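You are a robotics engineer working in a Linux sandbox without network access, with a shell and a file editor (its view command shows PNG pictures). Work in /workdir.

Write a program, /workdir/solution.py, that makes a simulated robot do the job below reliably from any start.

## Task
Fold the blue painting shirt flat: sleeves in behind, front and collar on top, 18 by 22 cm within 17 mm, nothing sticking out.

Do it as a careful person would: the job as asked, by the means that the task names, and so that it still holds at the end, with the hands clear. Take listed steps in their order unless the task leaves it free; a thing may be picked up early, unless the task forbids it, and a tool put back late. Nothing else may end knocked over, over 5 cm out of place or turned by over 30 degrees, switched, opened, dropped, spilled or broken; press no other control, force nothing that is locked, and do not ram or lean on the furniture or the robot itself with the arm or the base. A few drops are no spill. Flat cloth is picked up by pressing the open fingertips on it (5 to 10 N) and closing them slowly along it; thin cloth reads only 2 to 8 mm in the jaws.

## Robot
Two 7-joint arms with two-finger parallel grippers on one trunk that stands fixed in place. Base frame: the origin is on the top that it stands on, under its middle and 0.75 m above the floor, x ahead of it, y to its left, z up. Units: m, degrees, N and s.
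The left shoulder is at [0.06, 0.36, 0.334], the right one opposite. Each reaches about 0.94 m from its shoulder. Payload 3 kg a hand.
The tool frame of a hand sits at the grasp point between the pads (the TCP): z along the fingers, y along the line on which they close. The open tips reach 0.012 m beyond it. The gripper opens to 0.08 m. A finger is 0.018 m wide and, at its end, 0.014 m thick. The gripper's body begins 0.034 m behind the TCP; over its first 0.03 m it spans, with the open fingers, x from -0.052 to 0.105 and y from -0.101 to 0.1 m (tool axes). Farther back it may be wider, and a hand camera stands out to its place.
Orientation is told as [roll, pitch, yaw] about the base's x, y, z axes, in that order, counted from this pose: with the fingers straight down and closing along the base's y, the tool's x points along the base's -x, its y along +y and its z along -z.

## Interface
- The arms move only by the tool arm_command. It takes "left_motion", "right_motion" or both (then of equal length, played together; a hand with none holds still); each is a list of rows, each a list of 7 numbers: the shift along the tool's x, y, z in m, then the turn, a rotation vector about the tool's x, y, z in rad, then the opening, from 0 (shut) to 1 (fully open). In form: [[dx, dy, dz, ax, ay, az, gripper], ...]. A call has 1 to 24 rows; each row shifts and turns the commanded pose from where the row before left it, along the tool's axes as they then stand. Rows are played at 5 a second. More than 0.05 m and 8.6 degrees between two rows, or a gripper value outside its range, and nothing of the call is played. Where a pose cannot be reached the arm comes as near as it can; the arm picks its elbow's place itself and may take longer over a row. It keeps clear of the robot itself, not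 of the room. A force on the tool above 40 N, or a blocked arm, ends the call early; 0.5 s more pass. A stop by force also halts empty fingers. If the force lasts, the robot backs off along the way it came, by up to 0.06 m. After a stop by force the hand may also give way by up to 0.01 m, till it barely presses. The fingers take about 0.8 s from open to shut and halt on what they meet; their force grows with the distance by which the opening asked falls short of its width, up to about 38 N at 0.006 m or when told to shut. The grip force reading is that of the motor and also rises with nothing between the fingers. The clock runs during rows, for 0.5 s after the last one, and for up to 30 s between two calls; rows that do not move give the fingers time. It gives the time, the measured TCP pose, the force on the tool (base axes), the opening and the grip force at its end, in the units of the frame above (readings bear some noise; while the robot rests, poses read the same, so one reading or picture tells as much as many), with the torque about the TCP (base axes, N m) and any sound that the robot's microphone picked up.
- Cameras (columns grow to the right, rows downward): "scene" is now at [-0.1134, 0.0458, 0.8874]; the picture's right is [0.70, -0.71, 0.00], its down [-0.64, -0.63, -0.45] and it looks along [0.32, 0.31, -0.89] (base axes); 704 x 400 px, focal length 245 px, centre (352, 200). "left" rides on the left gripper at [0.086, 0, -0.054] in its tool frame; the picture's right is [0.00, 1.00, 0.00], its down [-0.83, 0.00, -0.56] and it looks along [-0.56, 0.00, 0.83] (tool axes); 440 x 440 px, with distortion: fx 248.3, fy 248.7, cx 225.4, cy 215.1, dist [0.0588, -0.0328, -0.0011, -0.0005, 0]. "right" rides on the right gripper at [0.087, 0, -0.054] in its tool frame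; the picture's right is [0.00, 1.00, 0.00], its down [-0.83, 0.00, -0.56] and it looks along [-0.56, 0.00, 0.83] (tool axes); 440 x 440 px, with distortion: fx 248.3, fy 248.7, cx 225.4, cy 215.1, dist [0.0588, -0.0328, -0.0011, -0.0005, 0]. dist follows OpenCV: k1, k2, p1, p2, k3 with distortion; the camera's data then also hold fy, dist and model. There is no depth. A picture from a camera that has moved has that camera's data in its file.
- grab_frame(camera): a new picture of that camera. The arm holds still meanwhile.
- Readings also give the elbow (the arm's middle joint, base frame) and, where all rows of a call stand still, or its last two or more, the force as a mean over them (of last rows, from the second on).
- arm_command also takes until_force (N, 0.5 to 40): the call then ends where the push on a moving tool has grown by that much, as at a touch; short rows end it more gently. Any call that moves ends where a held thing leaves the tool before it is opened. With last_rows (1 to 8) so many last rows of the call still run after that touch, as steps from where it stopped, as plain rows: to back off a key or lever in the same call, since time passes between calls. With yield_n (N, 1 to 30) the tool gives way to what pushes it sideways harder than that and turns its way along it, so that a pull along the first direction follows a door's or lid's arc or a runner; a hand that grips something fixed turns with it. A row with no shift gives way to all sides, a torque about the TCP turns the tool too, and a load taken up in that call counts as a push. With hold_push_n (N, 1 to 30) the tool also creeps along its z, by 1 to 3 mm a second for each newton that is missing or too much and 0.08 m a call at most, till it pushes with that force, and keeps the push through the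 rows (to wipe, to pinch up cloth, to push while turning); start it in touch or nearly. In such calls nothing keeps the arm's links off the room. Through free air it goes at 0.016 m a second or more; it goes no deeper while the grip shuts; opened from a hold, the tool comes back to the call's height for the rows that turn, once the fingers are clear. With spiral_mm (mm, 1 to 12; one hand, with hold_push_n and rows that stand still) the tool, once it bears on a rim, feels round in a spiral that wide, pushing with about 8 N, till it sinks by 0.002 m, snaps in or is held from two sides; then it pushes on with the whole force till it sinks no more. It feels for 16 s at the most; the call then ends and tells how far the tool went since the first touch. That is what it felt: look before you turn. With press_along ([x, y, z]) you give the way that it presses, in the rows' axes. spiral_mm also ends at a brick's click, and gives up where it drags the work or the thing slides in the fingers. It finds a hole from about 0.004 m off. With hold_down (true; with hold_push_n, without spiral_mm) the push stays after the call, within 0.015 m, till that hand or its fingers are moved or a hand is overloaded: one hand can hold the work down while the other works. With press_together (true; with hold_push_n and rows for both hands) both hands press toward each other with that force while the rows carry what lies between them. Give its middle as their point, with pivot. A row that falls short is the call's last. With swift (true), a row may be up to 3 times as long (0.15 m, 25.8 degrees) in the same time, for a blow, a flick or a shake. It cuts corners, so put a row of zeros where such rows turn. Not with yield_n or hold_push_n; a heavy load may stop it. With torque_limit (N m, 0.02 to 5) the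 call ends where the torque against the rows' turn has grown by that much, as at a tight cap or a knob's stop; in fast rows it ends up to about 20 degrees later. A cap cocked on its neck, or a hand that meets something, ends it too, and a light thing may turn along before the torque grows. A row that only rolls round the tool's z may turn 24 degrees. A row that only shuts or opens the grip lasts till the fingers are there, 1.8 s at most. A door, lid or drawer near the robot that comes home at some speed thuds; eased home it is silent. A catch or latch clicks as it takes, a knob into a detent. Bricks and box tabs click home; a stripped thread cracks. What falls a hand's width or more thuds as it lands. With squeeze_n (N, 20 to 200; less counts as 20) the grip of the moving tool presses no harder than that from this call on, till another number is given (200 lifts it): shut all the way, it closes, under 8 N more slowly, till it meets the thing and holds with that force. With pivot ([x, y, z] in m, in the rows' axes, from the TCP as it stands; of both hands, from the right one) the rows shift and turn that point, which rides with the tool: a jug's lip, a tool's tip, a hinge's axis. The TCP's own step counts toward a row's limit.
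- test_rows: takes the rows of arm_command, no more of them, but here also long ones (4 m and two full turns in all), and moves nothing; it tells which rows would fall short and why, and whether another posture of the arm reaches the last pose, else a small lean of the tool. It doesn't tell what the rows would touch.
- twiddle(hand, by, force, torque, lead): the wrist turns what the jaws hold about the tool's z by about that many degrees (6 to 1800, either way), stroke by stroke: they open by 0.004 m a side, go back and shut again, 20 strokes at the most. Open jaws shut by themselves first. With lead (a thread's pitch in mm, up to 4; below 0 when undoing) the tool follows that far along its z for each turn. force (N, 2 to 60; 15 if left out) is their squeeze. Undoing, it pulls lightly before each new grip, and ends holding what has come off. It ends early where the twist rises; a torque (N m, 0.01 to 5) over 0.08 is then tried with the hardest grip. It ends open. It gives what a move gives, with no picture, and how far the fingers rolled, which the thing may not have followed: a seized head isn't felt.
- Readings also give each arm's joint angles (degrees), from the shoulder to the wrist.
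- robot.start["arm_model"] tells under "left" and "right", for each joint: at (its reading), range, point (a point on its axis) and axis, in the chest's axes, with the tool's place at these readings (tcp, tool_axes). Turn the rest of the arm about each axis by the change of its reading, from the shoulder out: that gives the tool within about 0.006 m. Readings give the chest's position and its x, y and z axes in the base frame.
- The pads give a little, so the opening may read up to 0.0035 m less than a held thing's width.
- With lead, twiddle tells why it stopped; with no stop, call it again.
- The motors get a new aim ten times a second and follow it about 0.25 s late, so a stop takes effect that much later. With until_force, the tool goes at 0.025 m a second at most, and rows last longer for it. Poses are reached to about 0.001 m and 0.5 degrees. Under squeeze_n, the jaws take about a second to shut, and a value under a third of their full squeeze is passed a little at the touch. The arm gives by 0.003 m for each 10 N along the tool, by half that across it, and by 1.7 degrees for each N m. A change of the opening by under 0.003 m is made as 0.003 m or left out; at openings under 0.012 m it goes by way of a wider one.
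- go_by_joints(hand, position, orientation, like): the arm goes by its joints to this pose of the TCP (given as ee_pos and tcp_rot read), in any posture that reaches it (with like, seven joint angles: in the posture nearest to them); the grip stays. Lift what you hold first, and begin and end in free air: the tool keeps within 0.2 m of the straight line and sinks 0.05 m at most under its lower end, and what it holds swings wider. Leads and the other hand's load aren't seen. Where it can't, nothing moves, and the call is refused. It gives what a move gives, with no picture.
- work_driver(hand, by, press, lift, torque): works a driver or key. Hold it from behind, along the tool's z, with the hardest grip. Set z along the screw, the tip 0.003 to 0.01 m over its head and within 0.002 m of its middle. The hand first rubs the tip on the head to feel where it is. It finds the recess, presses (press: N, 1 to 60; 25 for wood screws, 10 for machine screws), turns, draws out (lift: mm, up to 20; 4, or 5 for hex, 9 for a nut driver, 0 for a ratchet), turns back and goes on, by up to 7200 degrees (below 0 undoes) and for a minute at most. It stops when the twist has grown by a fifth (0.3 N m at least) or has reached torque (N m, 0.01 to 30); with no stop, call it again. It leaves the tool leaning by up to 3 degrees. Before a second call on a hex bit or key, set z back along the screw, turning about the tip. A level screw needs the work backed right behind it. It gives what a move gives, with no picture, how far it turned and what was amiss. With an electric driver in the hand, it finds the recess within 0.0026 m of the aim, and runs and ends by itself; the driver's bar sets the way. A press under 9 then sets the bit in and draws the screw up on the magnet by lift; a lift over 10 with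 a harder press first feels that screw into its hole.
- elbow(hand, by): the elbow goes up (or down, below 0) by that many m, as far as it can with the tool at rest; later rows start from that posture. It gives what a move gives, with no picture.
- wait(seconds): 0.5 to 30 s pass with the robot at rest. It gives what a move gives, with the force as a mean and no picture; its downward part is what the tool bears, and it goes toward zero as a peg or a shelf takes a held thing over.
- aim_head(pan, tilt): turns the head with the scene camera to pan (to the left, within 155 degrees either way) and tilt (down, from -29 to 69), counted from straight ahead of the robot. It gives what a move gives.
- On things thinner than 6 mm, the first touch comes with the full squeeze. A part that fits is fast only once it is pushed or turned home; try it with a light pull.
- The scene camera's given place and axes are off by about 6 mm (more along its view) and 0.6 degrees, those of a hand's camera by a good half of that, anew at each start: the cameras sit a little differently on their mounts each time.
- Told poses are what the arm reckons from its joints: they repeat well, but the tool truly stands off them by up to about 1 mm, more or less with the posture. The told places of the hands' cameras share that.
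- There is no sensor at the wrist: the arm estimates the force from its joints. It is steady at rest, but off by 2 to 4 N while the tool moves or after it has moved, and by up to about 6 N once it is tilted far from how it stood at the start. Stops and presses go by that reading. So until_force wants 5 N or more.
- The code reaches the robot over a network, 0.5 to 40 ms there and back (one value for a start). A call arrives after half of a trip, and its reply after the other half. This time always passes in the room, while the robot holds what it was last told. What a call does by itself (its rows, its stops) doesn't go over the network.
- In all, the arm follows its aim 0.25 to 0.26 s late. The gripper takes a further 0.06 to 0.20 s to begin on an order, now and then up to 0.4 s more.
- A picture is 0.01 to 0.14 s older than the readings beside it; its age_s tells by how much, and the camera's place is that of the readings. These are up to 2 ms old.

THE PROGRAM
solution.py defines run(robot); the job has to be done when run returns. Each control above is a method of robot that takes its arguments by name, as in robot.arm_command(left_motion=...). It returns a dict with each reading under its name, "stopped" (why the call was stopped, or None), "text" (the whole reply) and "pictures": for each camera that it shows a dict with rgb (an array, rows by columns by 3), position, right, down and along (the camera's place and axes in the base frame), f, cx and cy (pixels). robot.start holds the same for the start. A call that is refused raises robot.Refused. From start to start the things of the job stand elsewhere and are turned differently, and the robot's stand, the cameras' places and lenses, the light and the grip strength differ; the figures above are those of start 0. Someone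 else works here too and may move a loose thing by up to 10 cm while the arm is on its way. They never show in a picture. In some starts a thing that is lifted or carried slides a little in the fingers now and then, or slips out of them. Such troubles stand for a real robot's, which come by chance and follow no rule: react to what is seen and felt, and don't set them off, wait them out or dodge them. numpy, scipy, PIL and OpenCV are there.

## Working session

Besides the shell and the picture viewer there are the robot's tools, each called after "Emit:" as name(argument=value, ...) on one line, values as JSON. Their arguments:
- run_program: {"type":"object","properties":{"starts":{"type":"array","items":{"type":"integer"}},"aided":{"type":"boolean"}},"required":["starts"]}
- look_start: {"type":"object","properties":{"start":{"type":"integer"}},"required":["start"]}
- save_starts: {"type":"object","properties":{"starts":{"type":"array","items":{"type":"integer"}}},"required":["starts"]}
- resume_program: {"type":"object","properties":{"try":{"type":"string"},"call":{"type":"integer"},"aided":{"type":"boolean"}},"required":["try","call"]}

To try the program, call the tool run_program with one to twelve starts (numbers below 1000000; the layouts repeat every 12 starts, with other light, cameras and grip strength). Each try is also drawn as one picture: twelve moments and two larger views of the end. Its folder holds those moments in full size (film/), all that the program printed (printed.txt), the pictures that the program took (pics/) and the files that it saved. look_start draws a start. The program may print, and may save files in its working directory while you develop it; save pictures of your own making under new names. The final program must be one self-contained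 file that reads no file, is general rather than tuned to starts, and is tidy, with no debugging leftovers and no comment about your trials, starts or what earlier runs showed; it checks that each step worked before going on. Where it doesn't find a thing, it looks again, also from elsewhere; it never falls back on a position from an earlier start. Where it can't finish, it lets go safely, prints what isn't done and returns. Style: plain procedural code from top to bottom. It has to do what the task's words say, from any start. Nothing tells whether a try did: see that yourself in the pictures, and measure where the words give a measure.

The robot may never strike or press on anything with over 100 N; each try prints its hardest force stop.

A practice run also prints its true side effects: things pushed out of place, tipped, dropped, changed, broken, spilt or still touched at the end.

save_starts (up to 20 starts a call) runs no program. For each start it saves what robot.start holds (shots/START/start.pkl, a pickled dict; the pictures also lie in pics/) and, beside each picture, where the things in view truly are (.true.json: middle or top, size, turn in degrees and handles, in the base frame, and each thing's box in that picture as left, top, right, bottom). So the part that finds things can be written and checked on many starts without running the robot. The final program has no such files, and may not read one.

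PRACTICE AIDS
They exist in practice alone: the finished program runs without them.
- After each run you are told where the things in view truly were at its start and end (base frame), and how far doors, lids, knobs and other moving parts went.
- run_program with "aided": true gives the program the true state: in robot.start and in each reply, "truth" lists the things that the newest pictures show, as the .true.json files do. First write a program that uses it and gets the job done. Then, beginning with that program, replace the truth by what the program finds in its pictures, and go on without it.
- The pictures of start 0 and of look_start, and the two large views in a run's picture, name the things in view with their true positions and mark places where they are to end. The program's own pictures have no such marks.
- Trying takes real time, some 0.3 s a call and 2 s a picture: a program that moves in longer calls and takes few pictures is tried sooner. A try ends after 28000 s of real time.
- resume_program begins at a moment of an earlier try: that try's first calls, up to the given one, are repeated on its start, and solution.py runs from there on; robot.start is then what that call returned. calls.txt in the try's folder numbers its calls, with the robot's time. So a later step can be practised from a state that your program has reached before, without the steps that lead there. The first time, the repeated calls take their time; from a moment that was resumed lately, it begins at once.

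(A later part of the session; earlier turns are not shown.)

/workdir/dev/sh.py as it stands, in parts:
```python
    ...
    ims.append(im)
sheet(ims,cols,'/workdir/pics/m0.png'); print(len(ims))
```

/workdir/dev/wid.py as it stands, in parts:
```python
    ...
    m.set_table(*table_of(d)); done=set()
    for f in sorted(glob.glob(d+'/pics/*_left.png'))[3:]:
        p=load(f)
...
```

Emit:
run_program(starts=[26,28,33,36,37,38,39,40,41,42,43,45], aided=true)

```text
start 26: the program ran to its end; ended at 281 s after 120 calls; force stops 0; side effects: none; picture: runs/033_start26/film.png
truly, at the start (base frame, m): blue painting shirt middle [0.251, 0.139, 0.022], its own corners (two of the hem, then the upper outer ends) [[0.286, 0.182, 0.003], [0.249, 0.132, 0.002], [0.195, 0.181, 0.001], [0.339, 0.054, 0.002]], the middle of its top edge [0.224, 0.088, 0.002], 22% lying open
truly, at the end (base frame, m): blue painting shirt middle [0.417, 0.01, 0.009], its own corners (two of the hem, then the upper outer ends) [[0.615, -0.088, 0.041], [0.518, -0.196, 0.018], [0.315, 0.068, 0.013], [0.356, 0.119, 0.012]], the middle of its top edge [0.279, 0.153, 0.002], 51% lying open
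Trying again: a move was stopped: stopped in row 3 (left hand): the held thing left the tool; the commanded pose is now the 
Not done: the shirt is not folded as asked.
FINAL 0 miss d Sf 1 2 2 0 [0.198 0.456] 0.041

start 28: the program ran to its end; ended at 324 s after 154 calls; force stops 0; side effects: none; picture: runs/033_start28/film.png
truly, at the start (base frame, m): blue painting shirt middle [0.165, 0.003, 0.022], its own corners (two of the hem, then the upper outer ends) [[0.175, 0.058, 0.003], [0.167, -0.004, 0.002], [0.095, 0.013, 0.001], [0.284, -0.028, 0.002]], the middle of its top edge [0.166, -0.055, 0.002], 22% lying open
truly, at the end (base frame, m): blue painting shirt middle [0.428, -0.126, 0.014], its own corners (two of the hem, then the upper outer ends) [[0.532, -0.184, 0.016], [0.502, -0.214, 0.015], [0.375, -0.143, 0.012], [0.461, -0.074, 0.014]], the middle of its top edge [0.486, -0.193, 0.013], 27% lying open
Trying again: the shirt's far end could not be picked up
The shirt is folded.
FINAL 0 0 d Sf 1 2 3 4 [0.175 0.217] 0.045

start 33: the program ran to its end; ended at 235 s after 104 calls; force stops 0; side effects: none; picture: runs/033_start33/film.png
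truly, at the start (base frame, m): blue painting shirt middle [0.31, 0.127, 0.022], its own corners (two of the hem, then the upper outer ends) [[0.321, 0.181, 0.003], [0.312, 0.12, 0.002], [0.24, 0.138, 0.001], [0.428, 0.094, 0.002]], the middle of its top edge [0.311, 0.069, 0.002], 22% lying open
truly, at the end (base frame, m): blue painting shirt middle [0.513, -0.055, 0.015], its own corners (two of the hem, then the upper outer ends) [[0.623, -0.103, 0.01], [0.588, -0.128, 0.013], [0.484, -0.097, 0.009], [0.555, -0.011, 0.009]], the middle of its top edge [0.544, -0.11, 0.035], 25% lying open
The shirt is folded.
FINAL 0 Sf 1 2 3 4 [0.174 0.211] 0.056

start 36: the program ran to its end; ended at 230 s after 103 calls; force stops 0; side effects: none; picture: runs/033_start36/film.png
truly, at the start (base frame, m): blue painting shirt middle [0.295, 0.14, 0.022], its own corners (two of the hem, then the upper outer ends) [[0.301, 0.196, 0.003], [0.298, 0.134, 0.002], [0.225, 0.143, 0.001], [0.416, 0.12, 0.002]], the middle of its top edge [0.302, 0.083, 0.002], 22% lying open
truly, at the end (base frame, m): blue painting shirt middle [0.507, -0.051, 0.014], its own corners (two of the hem, then the upper outer ends) [[0.616, -0.106, 0.01], [0.578, -0.134, 0.014], [0.477, -0.082, 0.01], [0.558, 0.003, 0.011]], the middle of its top edge [0.575, -0.107, 0.019], 25% lying open
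The shirt is folded.
FINAL 0 Sf 1 2 3 4 [0.179 0.218] 0.043

start 37: the program ran to its end; ended at 240 s after 104 calls; force stops 0; side effects: none; picture: runs/033_start37/film.png
truly, at the start (base frame, m): blue painting shirt middle [0.315, 0.122, 0.022], its own corners (two of the hem, then the upper outer ends) [[0.333, 0.175, 0.003], [0.317, 0.115, 0.002], [0.248, 0.14, 0.001], [0.429, 0.075, 0.002]], the middle of its top edge [0.31, 0.064, 0.002], 22% lying open
truly, at the end (base frame, m): blue painting shirt middle [0.505, -0.049, 0.014], its own corners (two of the hem, then the upper outer ends) [[0.614, -0.113, 0.012], [0.572, -0.137, 0.009], [0.45, -0.091, 0.008], [0.542, 0.04, 0.011]], the middle of its top edge [0.565, -0.107, 0.008], 26% lying open
The shirt is folded.
FINAL 0 Sf 1 2 3 4 [0.185 0.219] 0.042

start 38: the program ran to its end; ended at 265 s after 149 calls; force stops 1, the hardest at 40 N; side effects: smock is still touched; picture: runs/033_start38/film.png
truly, at the start (base frame, m): blue painting shirt middle [0.251, 0.139, 0.022], its own corners (two of the hem, then the upper outer ends) [[0.286, 0.182, 0.003], [0.249, 0.132, 0.002], [0.195, 0.181, 0.001], [0.339, 0.054, 0.002]], the middle of its top edge [0.224, 0.088, 0.002], 22% lying open
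truly, at the end (base frame, m): blue painting shirt middle [0.508, -0.062, 0.014], its own corners (two of the hem, then the upper outer ends) [[0.61, -0.115, 0.01], [0.582, -0.146, 0.016], [0.446, -0.099, 0.009], [0.541, -0.01, 0.009]], the middle of its top edge [0.554, -0.119, 0.039], 25% lying open
e readings
Trying again: a hand fell short of its aim
Trying again: a hand fell short of its aim
Trying again: a hand fell short of its aim
Trying again: a hand fell short of its aim
Trying again: a hand fell short of its aim
Trying again: a hand fell short of its aim
Trying again: a hand fell short of its aim
Trying again: a hand fell short of its aim
Trying again: a hand fell short of its aim
Trying again: a hand fell short of its aim
Trying again: a hand fell short of its aim
Trying again: a hand fell short of its aim
Trying again: a hand fell short of its aim
Trying again: a hand fell short of its aim
Trying again: a hand fell short of its aim
Trying again: a hand fell short of its aim
Trying again: a hand fell short of its aim
Trying again: a hand fell short of its aim
Trying again: a hand fell short of its aim
Trying again: a hand fell short of its aim
Trying again: a hand fell short of its aim
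Trying again: a hand fell short of its aim
Trying again: a hand fell short of its aim
Trying again: a hand fell short of its aim
Trying again: a hand fell short of its aim
Trying again: a hand fell short of its aim
Trying again: a hand fell short of its aim
Trying again: a hand fell short of its aim
Trying again: a hand fell short of its aim
Trying again: a hand fell short of its aim
Trying again: a hand fell short of its aim
Trying again: a hand fell short of its aim
Trying again: a hand fell short of its aim
Trying again: a hand fell short of its aim
Trying again: a hand fell short of its aim
Trying again: a hand fell short of its aim
Trying again: a hand fell short of its aim
Trying again: a hand fell short of its aim
Trying again: a hand fell short of its aim
Trying again: a hand fell short of its aim
Trying again: a hand fell short of its aim
Trying again: a hand fell short of its aim
Trying again: a hand fell short of its aim
Trying again: a hand fell short of its aim
Trying again: a hand fell short of its aim
Trying again: a hand fell short of its aim
Trying again: a hand fell short of its aim
Trying again: a hand fell short of its aim
Trying again: a hand fell short of its aim
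Trying again: a hand fell short of its aim
Trying again: a hand fell short of its aim
Trying again: a hand fell short of its aim
Trying again: a hand fell short of its aim
Trying again: a hand fell short of its aim
Trying again: a hand fell short of its aim
Trying again: a hand fell short of its aim
Not done: the shirt is not folded as asked.
FINAL 0 Sf 1 2 3 [0.178 0.444] 0.037

start 39: the program ran to its end; ended at 271 s after 121 calls; force stops 0; side effects: none; picture: runs/033_start39/film.png
truly, at the start (base frame, m): blue painting shirt middle [0.298, 0.084, 0.022], its own corners (two of the hem, then the upper outer ends) [[0.317, 0.136, 0.003], [0.3, 0.077, 0.002], [0.231, 0.103, 0.001], [0.411, 0.035, 0.002]], the middle of its top edge [0.292, 0.026, 0.002], 22% lying open
truly, at the end (base frame, m): blue painting shirt middle [0.469, -0.097, 0.013], its own corners (two of the hem, then the upper outer ends) [[0.564, -0.156, 0.018], [0.528, -0.201, 0.021], [0.422, -0.149, 0.01], [0.503, -0.049, 0.012]], the middle of its top edge [0.531, -0.158, 0.019], 28% lying open
The shirt is folded.
FINAL 0 d Sf 1 2 3 4 [0.19 0.22] 0.047

start 40: the program ran to its end; ended at 231 s after 105 calls; force stops 0; side effects: none; picture: runs/033_start40/film.png
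truly, at the start (base frame, m): blue painting shirt middle [0.165, 0.003, 0.022], its own corners (two of the hem, then the upper outer ends) [[0.175, 0.058, 0.003], [0.167, -0.004, 0.002], [0.095, 0.013, 0.001], [0.284, -0.028, 0.002]], the middle of its top edge [0.166, -0.055, 0.002], 22% lying open
truly, at the end (base frame, m): blue painting shirt middle [0.427, -0.136, 0.014], its own corners (two of the hem, then the upper outer ends) [[0.539, -0.192, 0.015], [0.489, -0.239, 0.015], [0.41, -0.172, 0.009], [0.449, -0.08, 0.008]], the middle of its top edge [0.48, -0.193, 0.006], 27% lying open
The shirt is folded.
FINAL 0 Sf 1 2 3 4 [0.184 0.221] 0.042

start 41: the program ran to its end; ended at 230 s after 104 calls; force stops 0; side effects: none; picture: runs/033_start41/film.png
truly, at the start (base frame, m): blue painting shirt middle [0.22, 0.077, 0.022], its own corners (two of the hem, then the upper outer ends) [[0.237, 0.13, 0.003], [0.221, 0.07, 0.002], [0.152, 0.095, 0.001], [0.334, 0.032, 0.002]], the middle of its top edge [0.215, 0.02, 0.002], 22% lying open
truly, at the end (base frame, m): blue painting shirt middle [0.469, -0.089, 0.014], its own corners (two of the hem, then the upper outer ends) [[0.568, -0.159, 0.018], [0.538, -0.177, 0.013], [0.428, -0.122, 0.011], [0.513, -0.035, 0.012]], the middle of its top edge [0.529, -0.145, 0.017], 25% lying open
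The shirt is folded.
FINAL 0 Sf 1 2 3 4 [0.177 0.222] 0.046

start 42: the program ran to its end; ended at 239 s after 104 calls; force stops 0; side effects: none; picture: runs/033_start42/film.png
truly, at the start (base frame, m): blue painting shirt middle [0.241, 0.11, 0.022], its own corners (two of the hem, then the upper outer ends) [[0.254, 0.164, 0.003], [0.243, 0.103, 0.002], [0.172, 0.122, 0.001], [0.359, 0.074, 0.002]], the middle of its top edge [0.241, 0.052, 0.002], 22% lying open
truly, at the end (base frame, m): blue painting shirt middle [0.505, -0.057, 0.014], its own corners (two of the hem, then the upper outer ends) [[0.605, -0.111, 0.017], [0.583, -0.148, 0.021], [0.456, -0.057, 0.014], [0.554, -0.035, 0.008]], the middle of its top edge [0.557, -0.127, 0.022], 26% lying open
The shirt is folded.
FINAL 0 Sf 1 2 3 4 [0.178 0.222] 0.044

start 43: the program ran to its end; ended at 296 s after 160 calls; force stops 1, the hardest at 41 N; side effects: smock is still touched; picture: runs/033_start43/film.png
truly, at the start (base frame, m): blue painting shirt middle [0.217, 0.022, 0.022], its own corners (two of the hem, then the upper outer ends) [[0.254, 0.064, 0.003], [0.216, 0.015, 0.002], [0.162, 0.066, 0.001], [0.303, -0.066, 0.002]], the middle of its top edge [0.189, -0.028, 0.002], 22% lying open
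truly, at the end (base frame, m): blue painting shirt middle [0.443, -0.136, 0.015], its own corners (two of the hem, then the upper outer ends) [[0.54, -0.192, 0.014], [0.507, -0.238, 0.018], [0.376, -0.169, 0.008], [0.481, -0.091, 0.009]], the middle of its top edge [0.455, -0.185, 0.033], 25% lying open
 on the tool passed its limit at 41 N (the readings
Trying again: a hand fell short of its aim
Trying again: a hand fell short of its aim
Trying again: a hand fell short of its aim
Trying again: a hand fell short of its aim
Trying again: a hand fell short of its aim
Trying again: a hand fell short of its aim
Trying again: a hand fell short of its aim
Trying again: a hand fell short of its aim
Trying again: a hand fell short of its aim
Trying again: a hand fell short of its aim
Trying again: a hand fell short of its aim
Trying again: a hand fell short of its aim
Trying again: a hand fell short of its aim
Trying again: a hand fell short of its aim
Trying again: a hand fell short of its aim
Trying again: a hand fell short of its aim
Trying again: a hand fell short of its aim
Trying again: a hand fell short of its aim
Trying again: a hand fell short of its aim
Trying again: a hand fell short of its aim
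Trying again: a hand fell short of its aim
Trying again: a hand fell short of its aim
Trying again: a hand fell short of its aim
Trying again: a hand fell short of its aim
Trying again: a hand fell short of its aim
Trying again: a hand fell short of its aim
Trying again: a hand fell short of its aim
Trying again: a hand fell short of its aim
Trying again: a hand fell short of its aim
Trying again: a hand fell short of its aim
Trying again: a hand fell short of its aim
Trying again: a hand fell short of its aim
Trying again: a hand fell short of its aim
Trying again: a hand fell short of its aim
Trying again: a hand fell short of its aim
Trying again: a hand fell short of its aim
Trying again: a hand fell short of its aim
Trying again: a hand fell short of its aim
Trying again: a hand fell short of its aim
Trying again: a hand fell short of its aim
Trying again: a hand fell short of its aim
Trying again: a hand fell short of its aim
Trying again: a hand fell short of its aim
Trying again: a hand fell short of its aim
Trying again: a hand fell short of its aim
Trying again: a hand fell short of its aim
Trying again: a hand fell short of its aim
Trying again: a hand fell short of its aim
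Trying again: a hand fell short of its aim
Trying again: a hand fell short of its aim
Trying again: a hand fell short of its aim
Trying again: a hand fell short of its aim
Trying again: a hand fell short of its aim
Trying again: a hand fell short of its aim
Trying again: a hand fell short of its aim
Not done: the shirt is not folded as asked.
FINAL 0 Sf 1 2 3 3 [0.181 0.454] 0.057

start 45: the program ran to its end; ended at 202 s after 102 calls; force stops 0; side effects: none; picture: runs/033_start45/film.png
truly, at the start (base frame, m): blue painting shirt middle [0.31, 0.127, 0.022], its own corners (two of the hem, then the upper outer ends) [[0.321, 0.181, 0.003], [0.312, 0.12, 0.002], [0.24, 0.138, 0.001], [0.428, 0.094, 0.002]], the middle of its top edge [0.311, 0.069, 0.002], 22% lying open
truly, at the end (base frame, m): blue painting shirt middle [0.378, -0.018, 0.013], its own corners (two of the hem, then the upper outer ends) [[0.203, 0.191, 0.007], [0.358, 0.112, 0.002], [0.53, -0.174, 0.008], [0.411, 0.096, 0.001]], the middle of its top edge [0.491, -0.14, 0.005], 39% lying open
Trying again: the sleeves were not found
Not done: the shirt is not folded as asked.
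FINAL 0 S df df 0 0 0.07
```

```bash
cd /workdir && for s in 38 43; do echo == $s; grep -A22 "STAGE 3 -> 3" runs/033_start$s/log.txt | head -24 | grep -v truth | cut -c1-330; grep TABLE runs/033_start$s/log.txt; done; grep -h "TABLE" runs/*start{2,14,26,7,19,31}/log.txt | grep -v "0.0, 0.0" | cut -c1-80 | tail -30
```

```text
== 38
STAGE 3 -> 3 area 0.0737 {'origin': [0.081, 0.041], 'heading': 0.002, 'width': 0.176, 'length': 0.44}
192.8/775 swing | l 0.309 -0.009 0.149 -90 F[0 1 2] w29.9 g0 J[ 16  13  11 132  -4  35] e0.67 
195.4/776 swing | r 0.440 0.250 0.149 90 F[2 0 1] w30.4 g0 J[ 55   0   9 150   0  30] e0.33 
198.6/781 n=6  | l 0.489 0.070 0.032 -90 F[-1  0  3] w26.8 g0 J[-27  23  38 157 -89  11] e0.70 | r 0.493 0.199 0.033 90 F[-1  0  2] w27.5 g0 J[ 65  27   2 134 -16  22] e0.38 
200.2/792 n=5 until_force | l 0.489 0.071 0.016 -90 F[ 0  2 16] w27.3 g1 J[-26  27  36 155 -95  13] e0.70 | r 0.492 0.199 0.017 90 F[1 0 2] w27.5 g0 J[ 65  29   2 133 -16  20] e0.38 
204.4/820 n=11 hold_push_n | l 0.489 0.072 0.017 -90 F[-1  1  7] w2.0 g43 J[-26  27  36 155 -96  13] e0.70 | r 0.492 0.198 0.017 90 F[1 1 7] w3.5 g44 J[ 65  29   2 133 -16  20] e0.38 
209.5/860 n=23  | l 0.125 0.066 0.032 -90 F[1 1 2] w2.0 g43 J[  4  61  43  88 -49  52] e0.54 | r 0.121 0.195 0.030 90 F[-2  2  4] w3.3 g43 J[ 19  27   4 135  -6  18] e0.21 
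210.7/876 n=1  | l 0.125 0.065 0.032 -90 F[0 0 2] w20.0 g0 J[  4  61  43  88 -49  52] e0.54 | r 0.121 0.195 0.030 90 F[-1  0  1] w20.2 g0 J[ 19  27   4 135  -6  18] e0.21 
212.2/890 n=3  | l 0.098 0.066 0.047 -90 F[0 1 1] w20.0 g0 J[  6  63  43  81 -47  56] e0.53 | r 0.099 0.195 0.047 90 F[0 1 0] w20.5 g0 J[ 17  25   4 134  -5  21] e0.21 stopped in row 3 (left hand): the force on the tool passed its limit at 40 N (the readings are from after the stop); the commanded pose is now the measured one
ERROR RuntimeError('a move was stopped: stopped in row 3 (left hand): the force on the tool passed its limit at 40 N (the readings are from after the stop); the commanded pose is now the measured one') ['advance', 'fold_in_half', 'brush_collar_down', 'move', 'require']
Trying again: a move was stopped: stopped in row 3 (left hand): the force on the tool passed its limit at 40 N (the readings are from after the stop); the commanded pose is now the measured one
213.3/897 n=4  | r 0.140 0.196 0.103 90 F[0 0 1] w20.5 g0 J[ 19  15   7 139  -4  27] e0.24  SHORT ar as the arm can: row 3 (row 3: the arm would meet the other arm; short by 0.045 m and 0.0 degrees)
Trying again: a hand fell short of its aim
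214.3/902 n=3  | r 0.140 0.196 0.103 90 F[0 0 1] w20.5 g0 J[ 19  15   7 139  -4  27] e0.24  SHORT ar as the arm can: row 2 (row 2: the arm would meet the other arm; short by 0.046 m and 0.0 degrees)
Trying again: a hand fell short of its aim
215.2/908 n=3  | r 0.140 0.196 0.103 90 F[0 0 1] w20.5 g0 J[ 19  15   7 139  -4  27] e0.24  SHORT ar as the arm can: row 2 (row 2: the arm would meet the other arm; short by 0.046 m and 0.0 degrees)
Trying again: a hand fell short of its aim
216.1/913 n=3  | r 0.140 0.196 0.103 90 F[1 0 1] w20.5 g0 J[ 19  15   7 139  -4  27] e0.24  SHORT ar as the arm can: row 2 (row 2: the arm would meet the other arm; short by 0.046 m and 0.0 degrees)
Trying again: a hand fell short of its aim
TABLE [0.0, 0.0] 180.0
TABLE [0.7430552477116457, -0.10529366040937654] 134.8727138620739
TABLE [0.7400861595983449, -0.10504566469211675] 135.1154630735595
== 43
STAGE 3 -> 3 area 0.0756 {'origin': [0.076, 0.046], 'heading': -1.483, 'width': 0.179, 'length': 0.449}
192.7/790 swing | l 0.310 -0.018 0.150 -92 F[-1  0  0] w30.6 g0 J[ 26  12  11 134  -4  34] e0.68 
195.0/792 swing | r 0.440 0.250 0.150 89 F[ 1 -1  1] w30.3 g0 J[ 62 -14   6 167   3  27] e0.32 
196.7/794 n=6  | l 0.490 0.061 0.031 -92 F[0 0 1] w27.6 g0 J[ 48  15  -6 167 -18  -8] e0.66 | r 0.500 0.193 0.033 88 F[-1  0  0] w27.3 g0 J[ 66  20   4 148 -23  15] e0.38 
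198.4/804 n=5 until_force | l 0.490 0.062 0.018 -91 F[-1  0  2] w27.6 g0 J[ 51  19  -9 166 -16 -11] e0.64 | r 0.500 0.192 0.017 88 F[0 0 3] w27.3 g0 J[ 67  23   2 147 -25  13] e0.39 
206.3/856 n=11 hold_push_n | l 0.490 0.061 0.016 -91 F[-1  0  7] w2.7 g4 J[ 51  20  -9 166 -16 -11] e0.64 | r 0.500 0.192 0.016 89 F[0 0 7] w2.1 g36 J[ 67  23   2 147 -25  13] e0.39 
207.8/873 n=23  | l 0.451 0.062 0.058 -91 F[-2  0  0] w0.0 g28 J[ 20  11  22 158 -12  15] e0.68 | r 0.460 0.195 0.059 88 F[ 0  2 -1] w2.0 g36 J[ 45  14  18 156 -12   9] e0.33 stopped in row 4 (left hand): the held thing left the tool; the commanded pose is now the measured one
ERROR RuntimeError('a move was stopped: stopped in row 4 (left hand): the held thing left the tool; the commanded pose is now the measured one') ['advance', 'fold_in_half', 'carry', 'move', 'require']
Trying again: a move was stopped: stopped in row 4 (left hand): the held thing left the tool; the commanded pose is now the measured one
210.6/881 n=4  | l 0.450 0.062 0.128 -92 F[ 1 -1 -1] w30.0 g0 J[-57  24  94 157 -43  36] e0.77 | r 0.461 0.195 0.129 88 F[ 1  0 -2] w29.9 g0 J[ 38  -2  30 158   8  21] e0.34 
211.5/882 n=2  | r 0.439 0.195 0.151 88 F[ 0  1 -2] w29.9 g0 J[ 37  -7  29 158   7  29] e0.34 
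213.8/883 swing | r 0.220 0.366 0.450 90 F[ 1  1 -1] w29.9 g0 J[ 17 -64   2 150   2  94] e0.43 
214.7/884 n=2  | l 0.441 0.061 0.151 -91 F[-1  1  0] w30.0 g0 J[-64  26 102 157 -45  38] e0.78 
218.6/888 swing | l 0.340 0.029 0.387 90 F[0 1 0] w30.0 g0 J[ 40  -9 -10 123  32  78] e0.79 
BOX [0.1814 0.4539] [0.0025 0.0141] pale 0.0017
STAGE 4 -> 3 area 0.0750 {'origin': [0.077, 0.045], 'heading': -1.11, 'width': 0.178, 'length': 0.449}
223.2/892 swing | l 0.304 -0.015 0.150 -91 F[-2  1  2] w30.0 g0 J[ 25  12  12 133  -5  35] e0.68 
225.5/894 swing | r 0.440 0.250 0.150 89 F[1 1 0] w29.9 g0 J[ 62 -14   7 167   3  28] e0.32 
227.2/897 n=6  | l 0.486 0.064 0.032 -91 F[-2 -1  1] w27.0 g0 J[ 49  15  -7 167 -20  -7] e0.66 | r 0.495 0.197 0.032 89 F[1 0 1] w26.9 g0 J[ 65  20   4 149 -24  15] e0.38 
228.8/907 n=5 until_force | l 0.484 0.064 0.017 -91 F[-1  1  2] w27.0 g0 J[ 50  19  -8 165 -20 -10] e0.64 | r 0.493 0.196 0.017 89 F[0 0 1] w26.9 g0 J[ 66  22   2 149 -26  12] e0.38 
237.7/963 n=11 hold_push_n | l 0.485 0.065 0.016 -91 F[-1  2  7] w1.8 g36 J[ 51  20  -9 165 -19 -10] e0.64 | r 0.493 0.196 0.016 89 F[-1  1  6] w4.6 g10 J[ 66  22   2 148 -26  12] e0.38 
243.0/998 n=22  | l 0.131 0.069 0.032 -91 F[-2  0  1] w1.7 g36 J[ 30  51  19  90 -22  42] e0.53 | r 0.127 0.203 0.030 89 F[0 1 1] w3.0 g4 J[  8  19   6 152 -15   9] e0.21 
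TABLE [0.0, 0.0] 180.0
TABLE [0.6757445975269468, -0.17830515253909235] 134.51784321003018
TABLE [0.677892467751154, -0.18205719455582223] 134.73632548059427
TABLE [0.7424316162787663, -0.10993446453659501] 134.79419028075043
TABLE [0.7339949463809795, -0.10324725574928525] 135.24172827204094
TABLE [0.7422484582950184, -0.11012655567914299] 134.7406770589386
TABLE [0.7344101258098829, -0.10105029779832383] 135.24611365777173
TABLE [0.7420869282033209, -0.11018750853711104] 134.7062966260759
TABLE [0.7351277384865988, -0.1006837281393938] 135.21959128484818
TABLE [0.7420869282033209, -0.11018750853711104] 134.7062966260759
TABLE [0.73439436383365, -0.10125182488779466] 135.22569844473605
TABLE [0.739529657102756, -0.11752974843527134] 134.69529207582545
TABLE [0.7386427532963977, -0.1064215653508828] 135.1550133734427
TABLE [0.7297597800979246, -0.08331808141697272] 135.38449799190423
TABLE [0.7400730915018615, -0.10881353219972381] 135.24428078256975
TABLE [0.7297597800979246, -0.08331808141697272] 135.38449799190423
TABLE [0.7394520185782114, -0.10830314533073437] 135.18486813127626
TABLE [0.6636898407672724, -0.16912034906797563] 134.61511804152497
TABLE [0.6753886120677989, -0.17439630492337305] 134.99660715475096
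TABLE [0.6636898407672724, -0.16912034906797563] 134.61511804152497
TABLE [0.6756152572553771, -0.17461694698634705] 134.99940836506266
TABLE [0.6636829937183718, -0.1692306127011065] 134.6069726084654
TABLE [0.6762843849654468, -0.17471031826946865] 134.9305034023296
TABLE [0.6636829937183718, -0.1692306127011065] 134.6069726084654
TABLE [0.6762843849654468, -0.17471031826946865] 134.9305034023296
TABLE [0.6636829937183718, -0.1692306127011065] 134.6069726084654
TABLE [0.6753464128689854, -0.17468033706509664] 134.84346768027785
TABLE [0.6635348615645543, -0.16933615093869808] 134.53861392705014
TABLE [0.6756122206721105, -0.17461520675040199] 134.9741395135427
TABLE [0.6607716985677343, -0.1652727461273025] 134.70416671870385
TABLE [0.6678981684388975, -0.16996829302846544] 135.02734077999702
TABLE [0.6823462160015349, -0.16691890416930474] 134.6151808258591
TABLE [0.6663252684623124, -0.1786747010201095] 134.83711181475607
```

```bash
cd /workdir && cat > dev/rv.py <<'E'
"""rv.py RUN starts -> pics/m0.png : release pictures"""
import sys,glob,cv2,numpy as np
run=sys.argv[1]; rows=[]
for s in sys.argv[2].split(','):
    d=f'/workdir/runs/{run}_start{s}/pics/'
    L=sorted(glob.glob(d+'*_left.png')); R=sorted(glob.glob(d+'*_right.png'))
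    n=int(sys.argv[3]) if len(sys.argv)>3 else 4
    lastR=int(R[-1].split('/')[-1][:3])
    L=[f for f in L if int(f.split('/')[-1][:3])<lastR][-n:]
    ims=[]
    for f in L+R[-n:]:
        im=cv2.imread(f)[150:400,100:350]
        im=cv2.convertScaleAbs(im,alpha=1.4)
        cv2.putText(im,s+' '+f.split('/')[-1][:-4],(2,12),0,0.45,(0,0,255),1)
        ims.append(im)
    rows.append(np.hstack(ims))
cv2.imwrite('/workdir/pics/m0.png',np.vstack(rows))
E
ls runs/033_start33/pics | tail -24 | tr '\n' ' '; python dev/rv.py 033 33,36,37,39,41,42;  python dev/tv.py 033 left -1: 4 0.0007 0.04,0.36,0.0,0.27
```

```text
087_left.json 087_left.png 104_left.json 104_left.png 113_left.json 113_left.png 114_right.json 114_right.png 116_left.json 116_left.png 117_right.json 117_right.png 119_left.json 119_left.png 120_right.json 120_right.png 122_left.json 122_left.png 123_right.json 123_right.png 128_left.json 128_left.png 130_left.json 130_left.png 12
```

View /workdir/pics/m0.png

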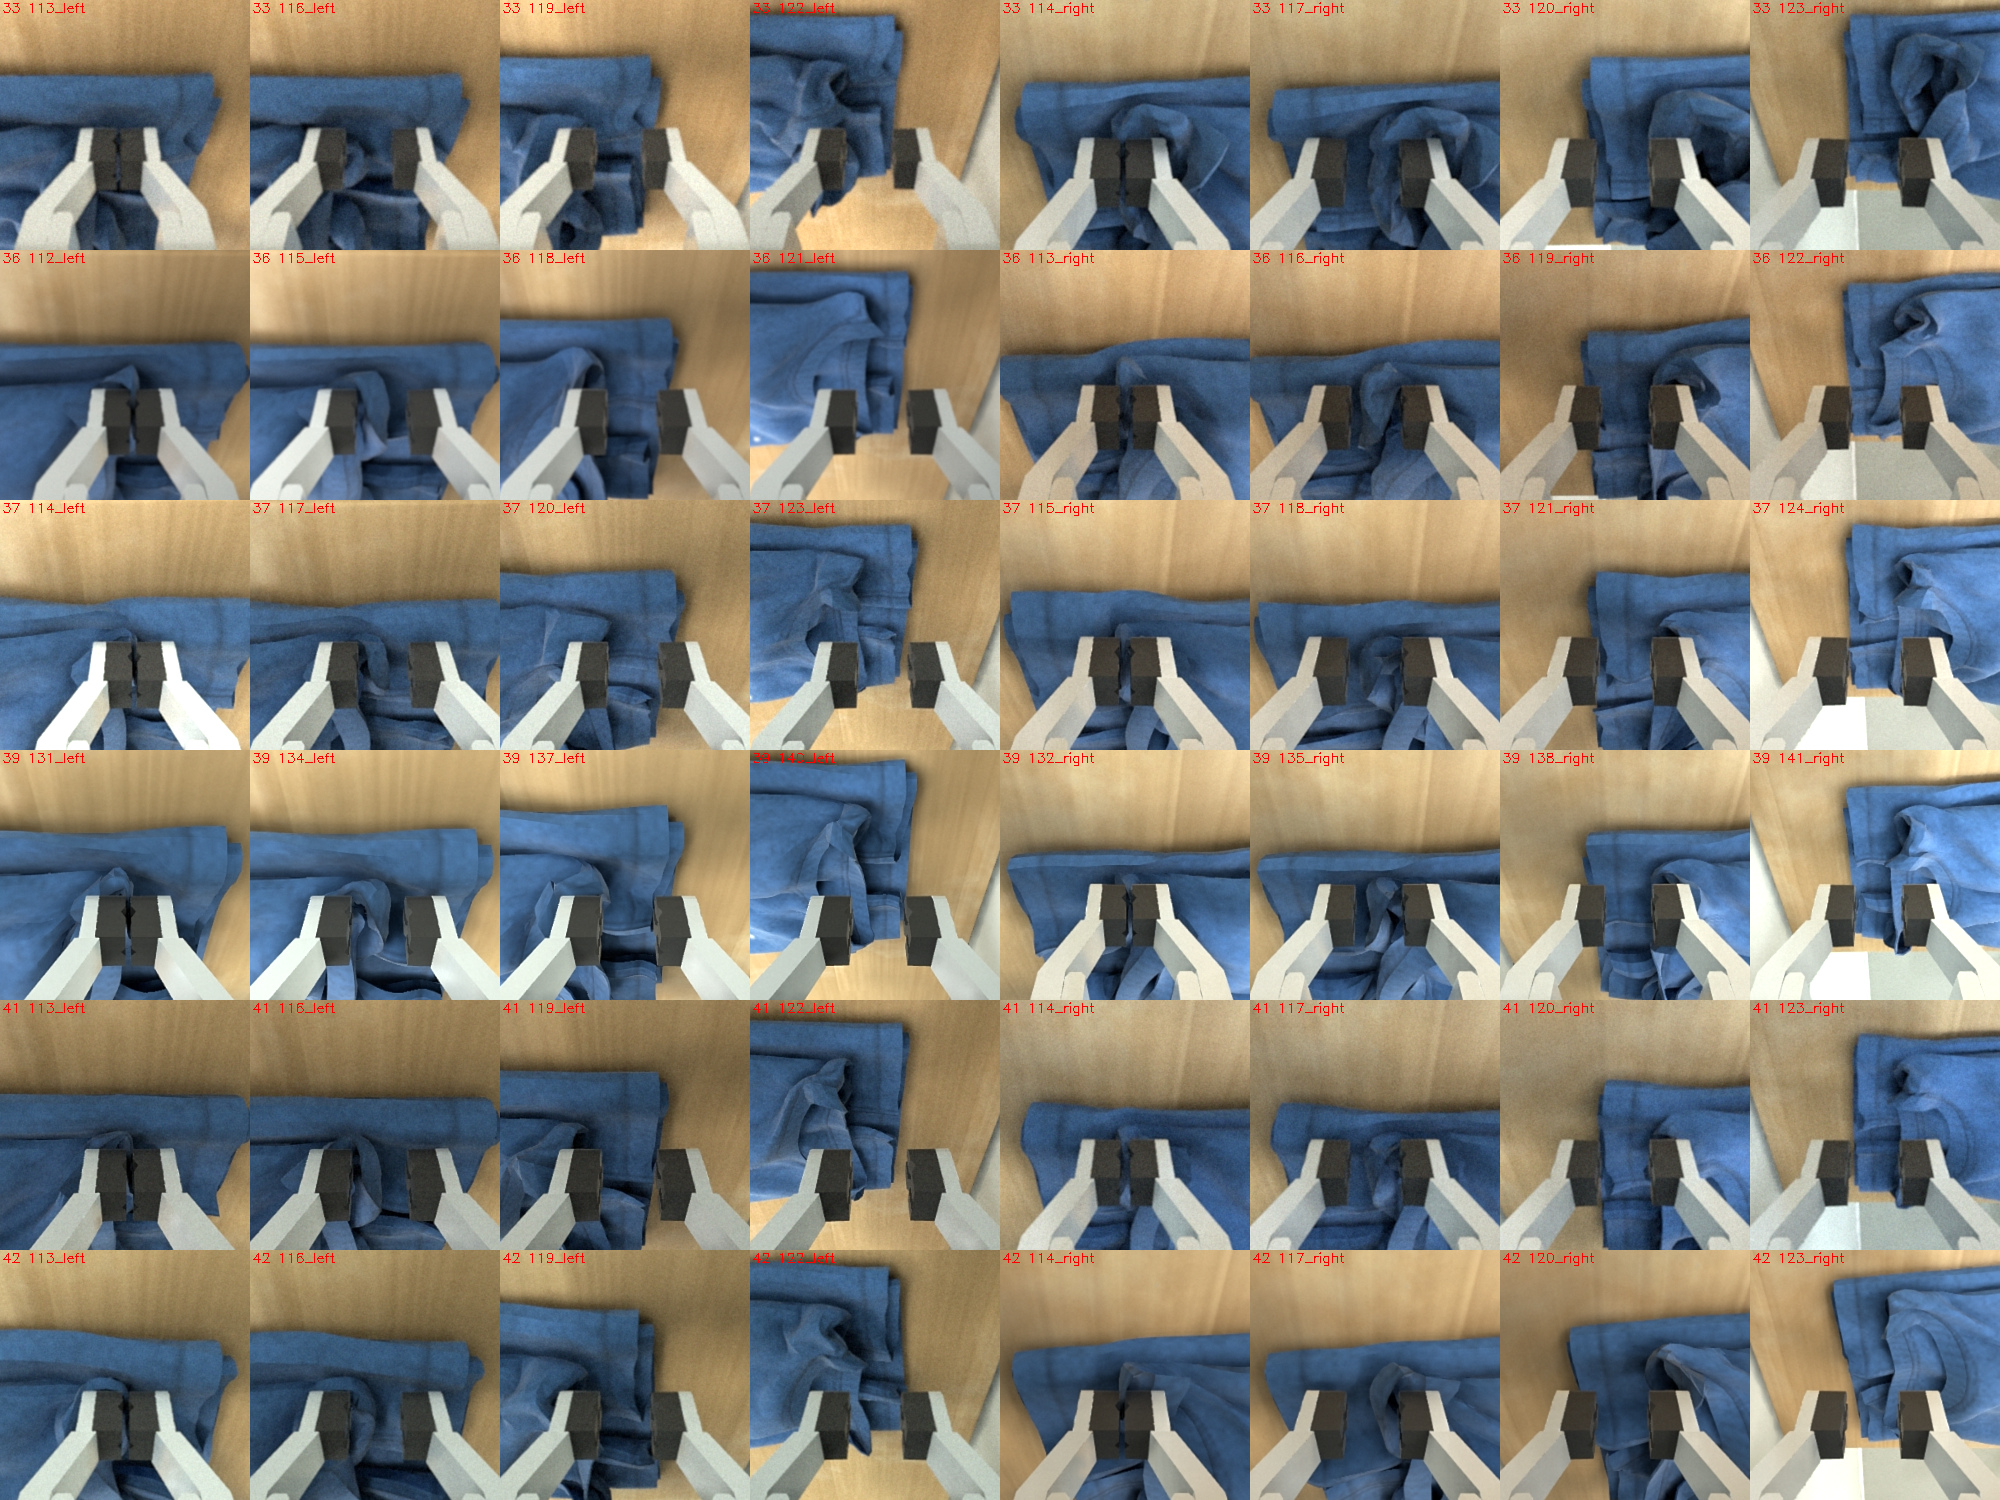

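View /workdir/pics/m1.png

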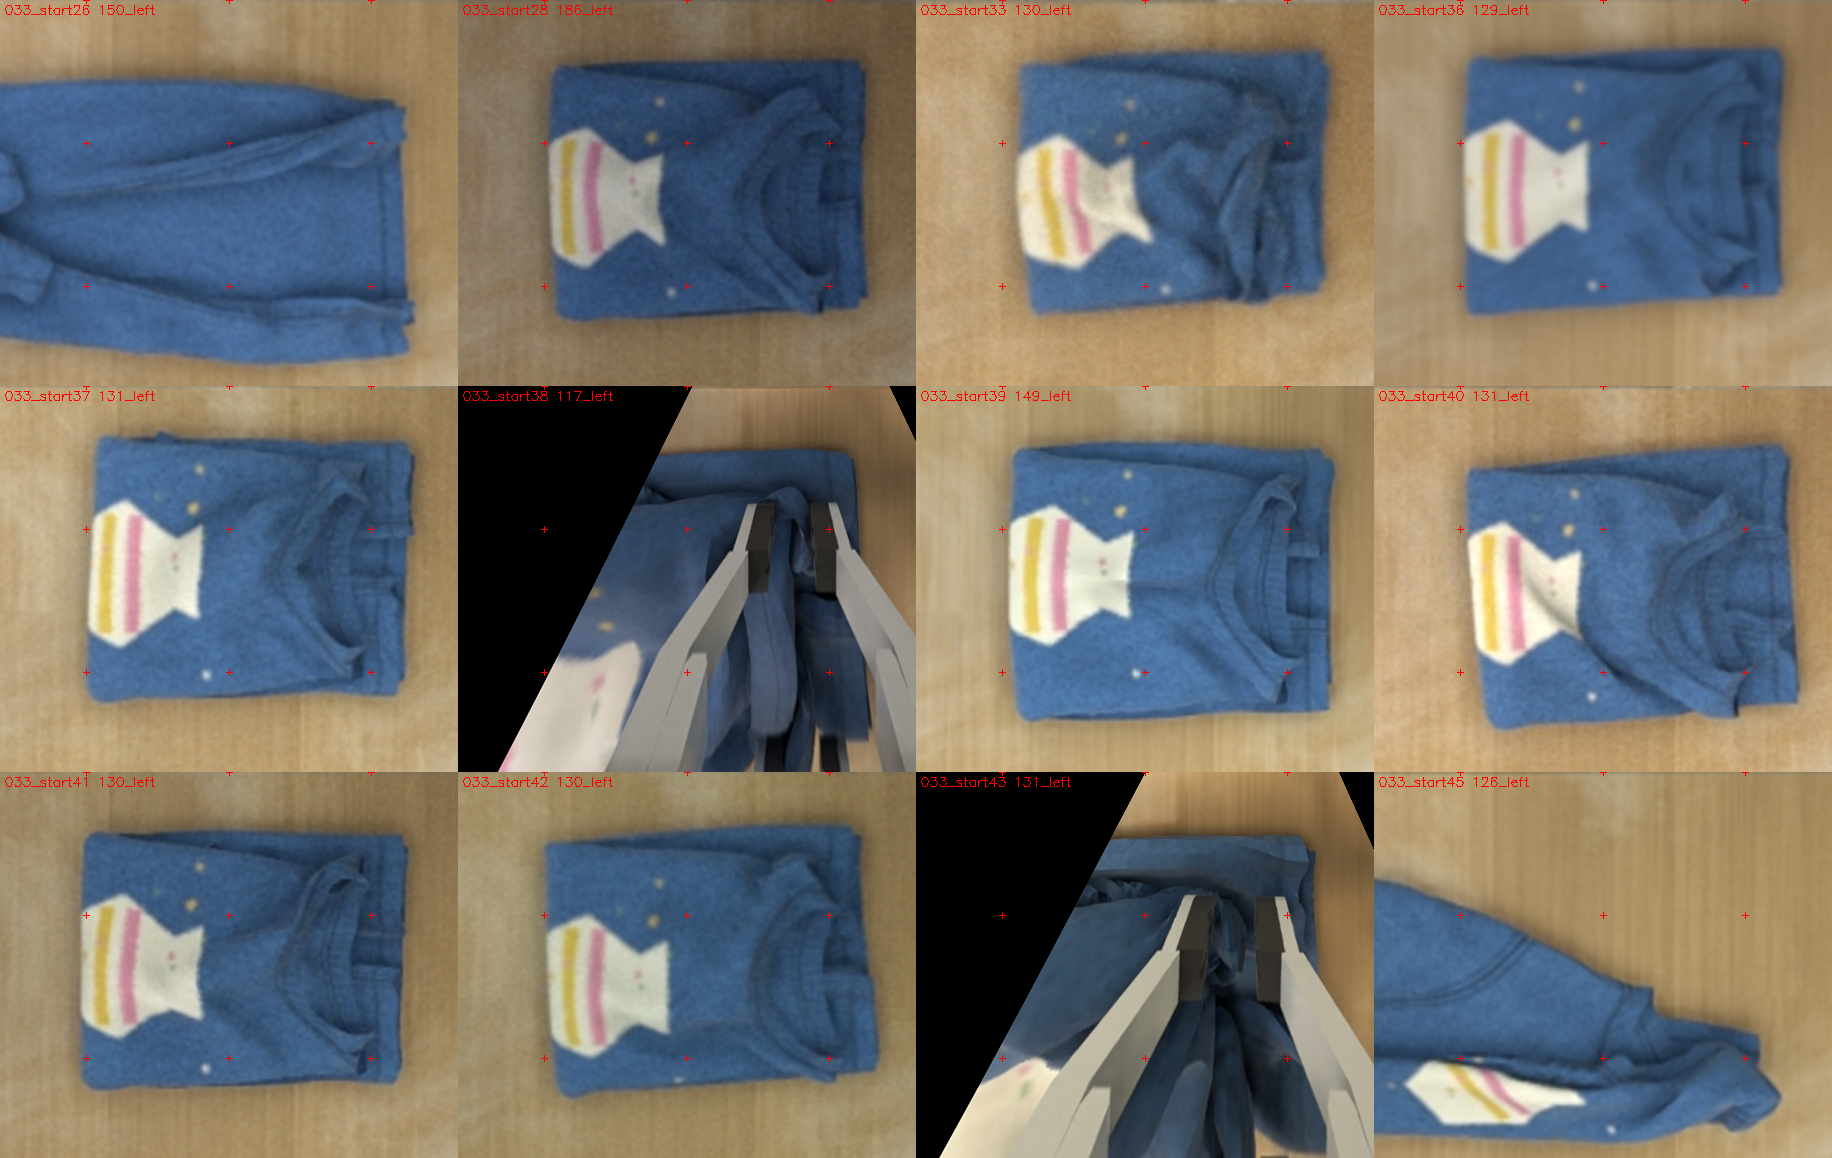

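```bash
cd /workdir && echo == 26; grep -B2 -A24 "STAGE 2 -> 2" runs/033_start26/log.txt | grep -v truth | cut -c1-215 | head -40; echo == 28; grep -B30 -m1 "ERROR" runs/033_start28/log.txt | cut -c1-200 | tail -24
```

```text
== 26
205.5/1016 swing | l 0.340 0.029 0.388 90 F[-1  1 -1] w30.0 g0 J[ 28  -5  -9 117  30  84] e0.76 
STAGE 2 -> 2 area 0.1081 {'origin': [0.078, 0.052], 'heading': -2.514, 'width': 0.237, 'length': 0.446}
208.9/1020 swing | r 0.220 0.250 0.150 -3 F[0 1 0] w30.2 g0 J[ 26  -2   8 153   0  29] e0.29 
210.8/1021 n=3  | r 0.106 0.266 0.100 -3 F[ 0  1 -2] w30.2 g0 J[ 17   9   1 149   0  22] e0.25 
216.0/1026 swing | l 0.435 0.326 0.150 -162 F[0 0 1] w30.0 g0 J[ 54  -2  17 153   1  29] e0.75 
217.2/1028 n=3  | l 0.434 0.327 0.030 -163 F[-1  0  0] w30.0 g0 J[ 60  20   8 150 -14  10] e0.63 | r 0.105 0.266 0.030 -2 F[-1  1  0] w30.2 g0 J[ 19  22   0 147   2  11] e0.22 
218.7/1036 n=4 until_force | l 0.435 0.326 0.015 -163 F[ 0 -1  3] w30.0 g0 J[ 61  23   6 149 -16   8] e0.62 | r 0.105 0.265 0.016 -3 F[0 0 2] w30.2 g0 J[ 20  24  -1 146   2  10] e0.21 
228.4/1082 n=11 hold_push_n | l 0.435 0.326 0.014 -162 F[-1  1  7] w1.9 g8 J[ 62  23   5 149 -16   8] e0.62 | r 0.104 0.265 0.016 -2 F[1 1 7] w2.9 g6 J[ 20  25  -2 146   2  10] e0.22 
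229.4/1087 n=14  | l 0.434 0.299 0.054 -162 F[-1  0  0] w0.0 g0 J[ 53  15  11 153 -13  12] e0.66 | r 0.105 0.250 0.029 -2 F[0 0 0] w2.6 g5 J[ 22  23  -2 144   2  13] e0.22 stopped in row 3 (left hand): the held thin
ERROR RuntimeError('a move was stopped: stopped in row 3 (left hand): the held thing left the tool; the commanded pose is now the measured one') ['advance', 'fold_near_side', 'arc_over', 'carry', 'move', 'require']
Trying again: a move was stopped: stopped in row 3 (left hand): the held thing left the tool; the commanded pose is now the measured one
231.1/1094 n=4  | l 0.434 0.300 0.124 -162 F[-1 -1 -2] w30.0 g0 J[ 47   1  19 155  -1  23] e0.73 | r 0.105 0.251 0.099 -2 F[0 0 0] w29.8 g0 J[ 23  11  -3 146   0  23] e0.25 
233.2/1095 n=4  | r 0.219 0.250 0.150 -3 F[0 2 0] w29.8 g0 J[ 31  -2   3 153   1  29] e0.29 
236.4/1097 swing | r 0.220 0.460 0.450 90 F[0 1 0] w29.8 g0 J[ 18 -64   2 150   2  94] e0.42 
237.3/1098 n=2  | l 0.434 0.299 0.150 -162 F[-1 -2  0] w30.0 g0 J[ 48  -4  20 155   3  28] e0.76 
242.7/1101 swing | l 0.340 0.029 0.387 90 F[-1  0  0] w30.0 g0 J[ 26  -5  -6 117  30  85] e0.76 
STAGE 3 -> 2 area 0.1077 {'origin': [0.076, 0.057], 'heading': -2.486, 'width': 0.237, 'length': 0.45}
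246.1/1105 swing | r 0.219 0.250 0.150 -2 F[ 0  1 -1] w29.8 g0 J[ 26  -2   7 153   1  29] e0.29 
247.2/1105 n=3  | r 0.103 0.267 0.100 -2 F[ 0  1 -1] w29.8 g0 J[ 18   9   0 149   0  22] e0.24 
252.5/1108 swing | l 0.439 0.325 0.150 -163 F[-1  0  1] w30.0 g0 J[ 53  -3  18 154   2  29] e0.75 
253.6/1110 n=3  | l 0.439 0.324 0.029 -162 F[ 0 -1  1] w30.0 g0 J[ 60  20   7 151 -14  10] e0.64 | r 0.103 0.268 0.030 -3 F[ 0  0 -1] w29.8 g0 J[ 18  22   0 147   0  12] e0.22 
255.2/1116 n=4 until_force | l 0.438 0.325 0.015 -162 F[-1 -1  2] w30.0 g0 J[ 62  23   5 150 -16   7] e0.62 | r 0.102 0.267 0.016 -2 F[1 1 2] w29.8 g0 J[ 18  24   0 146   0  10] e0.21 
264.2/1160 n=11 hold_push_n | l 0.438 0.324 0.015 -162 F[-2  0  3] w2.9 g9 J[ 61  23   6 150 -16   8] e0.62 | r 0.103 0.266 0.016 -2 F[0 1 9] w2.2 g42 J[ 18  24   0 146   0  10] e0.21 
267.1/1172 n=12  | l 0.430 0.144 0.027 -162 F[0 0 2] w2.9 g9 J[ 36  18   5 156 -13   6] e0.64 | r 0.100 0.207 0.026 -2 F[-2  0  0] w2.2 g42 J[ 21  27   0 136   0  17] e0.21 
268.9/1179 n=4  | l 0.431 0.144 0.097 -162 F[-1  0  0] w29.8 g0 J[ 31   3  12 160  -1  17] e0.71 | r 0.101 0.207 0.096 -2 F[ 0  0 -1] w30.2 g0 J[ 21  16   0 138   0  26] e0.24 
== 28
 27.8/ 95 n=11 hold_push_n | l 0.380 0.161 0.015 -158 F[0 1 7] w2.8 g6 J[ 56  24   2 146  -7   9] e0.60 
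 28.7/102 n=2  | r 0.153 0.361 0.450 90 F[ 1 -1 -1] w80.0 g0 J[ 27 -60 -11 148  -9  92] e0.36 
 31.4/126 n=11  | l 0.381 0.160 0.447 -158 F[2 0 1] w1.9 g45 J[ 53 -23   6 125   2  77] e0.85 
 35.3/150 swing | l 0.151 0.190 0.560 -20 F[ 0 -1  0] w1.9 g46 J[57 11 -1 77  3 74] e0.67 
 39.4/186 n=18  | l 0.542 0.021 0.112 -20 F[0 0 2] w1.9 g45 J[ 46 -13  -6 172 -12  36] e0.79 
 40.5/193 n=3  | r 0.220 0.361 0.450 90 F[ 0 -2 -2] w80.0 g0 J[ 29 -66  -2 150  -2  95] e0.36 
 43.5/213 swing | r 0.220 0.099 0.207 90 F[ 0  0 -2] w80.0 g0 J[ 51  16 -14 116  -1  83] e0.29 
      truth right [[0.305, 0.116, 0.002], [0.181, 0.219, 0.002], [0.182, 0.096, 0.001], [0.551, 0.011, 0.099], [0.372, 0.084, 0.002]] [0.443 0.011] 0.41 0.109
 46.5/230 swing | r 0.220 0.139 0.150 179 F[ 0 -2 -2] w80.0 g0 J[ 43  -1  -8 152   0  29] e0.28 
 47.6/237 n=3  | r 0.126 0.140 0.100 178 F[0 0 0] w24.2 g0 J[ 35  11 -11 147   6  22] e0.26 
      truth right [[0.305, 0.116, 0.002], [0.181, 0.219, 0.002], [0.182, 0.096, 0.001], [0.551, 0.011, 0.099], [0.372, 0.084, 0.002]] [0.443 0.011] 0.41 0.109
 49.0/247 n=4  | r 0.221 0.140 0.149 178 F[ 0 -2 -1] w24.2 g0 J[ 43  -1  -8 152  -1  29] e0.28 
 51.8/266 swing | r 0.220 0.099 0.207 90 F[ 0  0 -4] w24.2 g0 J[ 51  16 -14 116  -1  82] e0.29 
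      truth right [[0.305, 0.116, 0.002], [0.181, 0.219, 0.002], [0.182, 0.096, 0.001], [0.551, 0.011, 0.099], [0.372, 0.084, 0.002]] [0.443 0.011] 0.41 0.109
 54.7/281 swing | r 0.220 0.139 0.150 179 F[ 2  0 -1] w24.2 g0 J[ 43  -1  -8 152  -1  29] e0.28 
 55.9/287 n=3  | r 0.126 0.138 0.099 179 F[0 0 0] w24.2 g0 J[ 35  11 -11 146   6  23] e0.26 
      truth right [[0.305, 0.116, 0.002], [0.181, 0.219, 0.002], [0.182, 0.096, 0.001], [0.551, 0.011, 0.099], [0.372, 0.084, 0.002]] [0.443 0.011] 0.41 0.109
 57.3/295 n=4  | r 0.220 0.138 0.150 179 F[1 0 0] w24.2 g0 J[ 42  -1  -7 152   0  29] e0.28 
 60.1/310 swing | r 0.220 0.099 0.208 90 F[ 0  0 -2] w24.2 g0 J[ 50  16 -13 116  -1  83] e0.29 
      truth right [[0.305, 0.116, 0.002], [0.181, 0.219, 0.002], [0.182, 0.096, 0.001], [0.551, 0.011, 0.099], [0.372, 0.084, 0.002]] [0.443 0.011] 0.41 0.109
 63.1/329 swing | r 0.220 0.139 0.150 179 F[ 0  0 -2] w24.2 g0 J[ 42  -1  -7 152   0  29] e0.28 
 64.3/336 n=3  | r 0.126 0.139 0.100 179 F[ 0  0 -1] w24.2 g0 J[ 35  11 -11 146   5  23] e0.26 
      truth right [[0.305, 0.116, 0.002], [0.181, 0.219, 0.002], [0.182, 0.096, 0.001], [0.551, 0.011, 0.099], [0.372, 0.084, 0.002]] [0.443 0.011] 0.41 0.109
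ERROR RuntimeError("the shirt's far end could not be picked up") ['advance', 'lay_out_hem', 'take_far_end']
```

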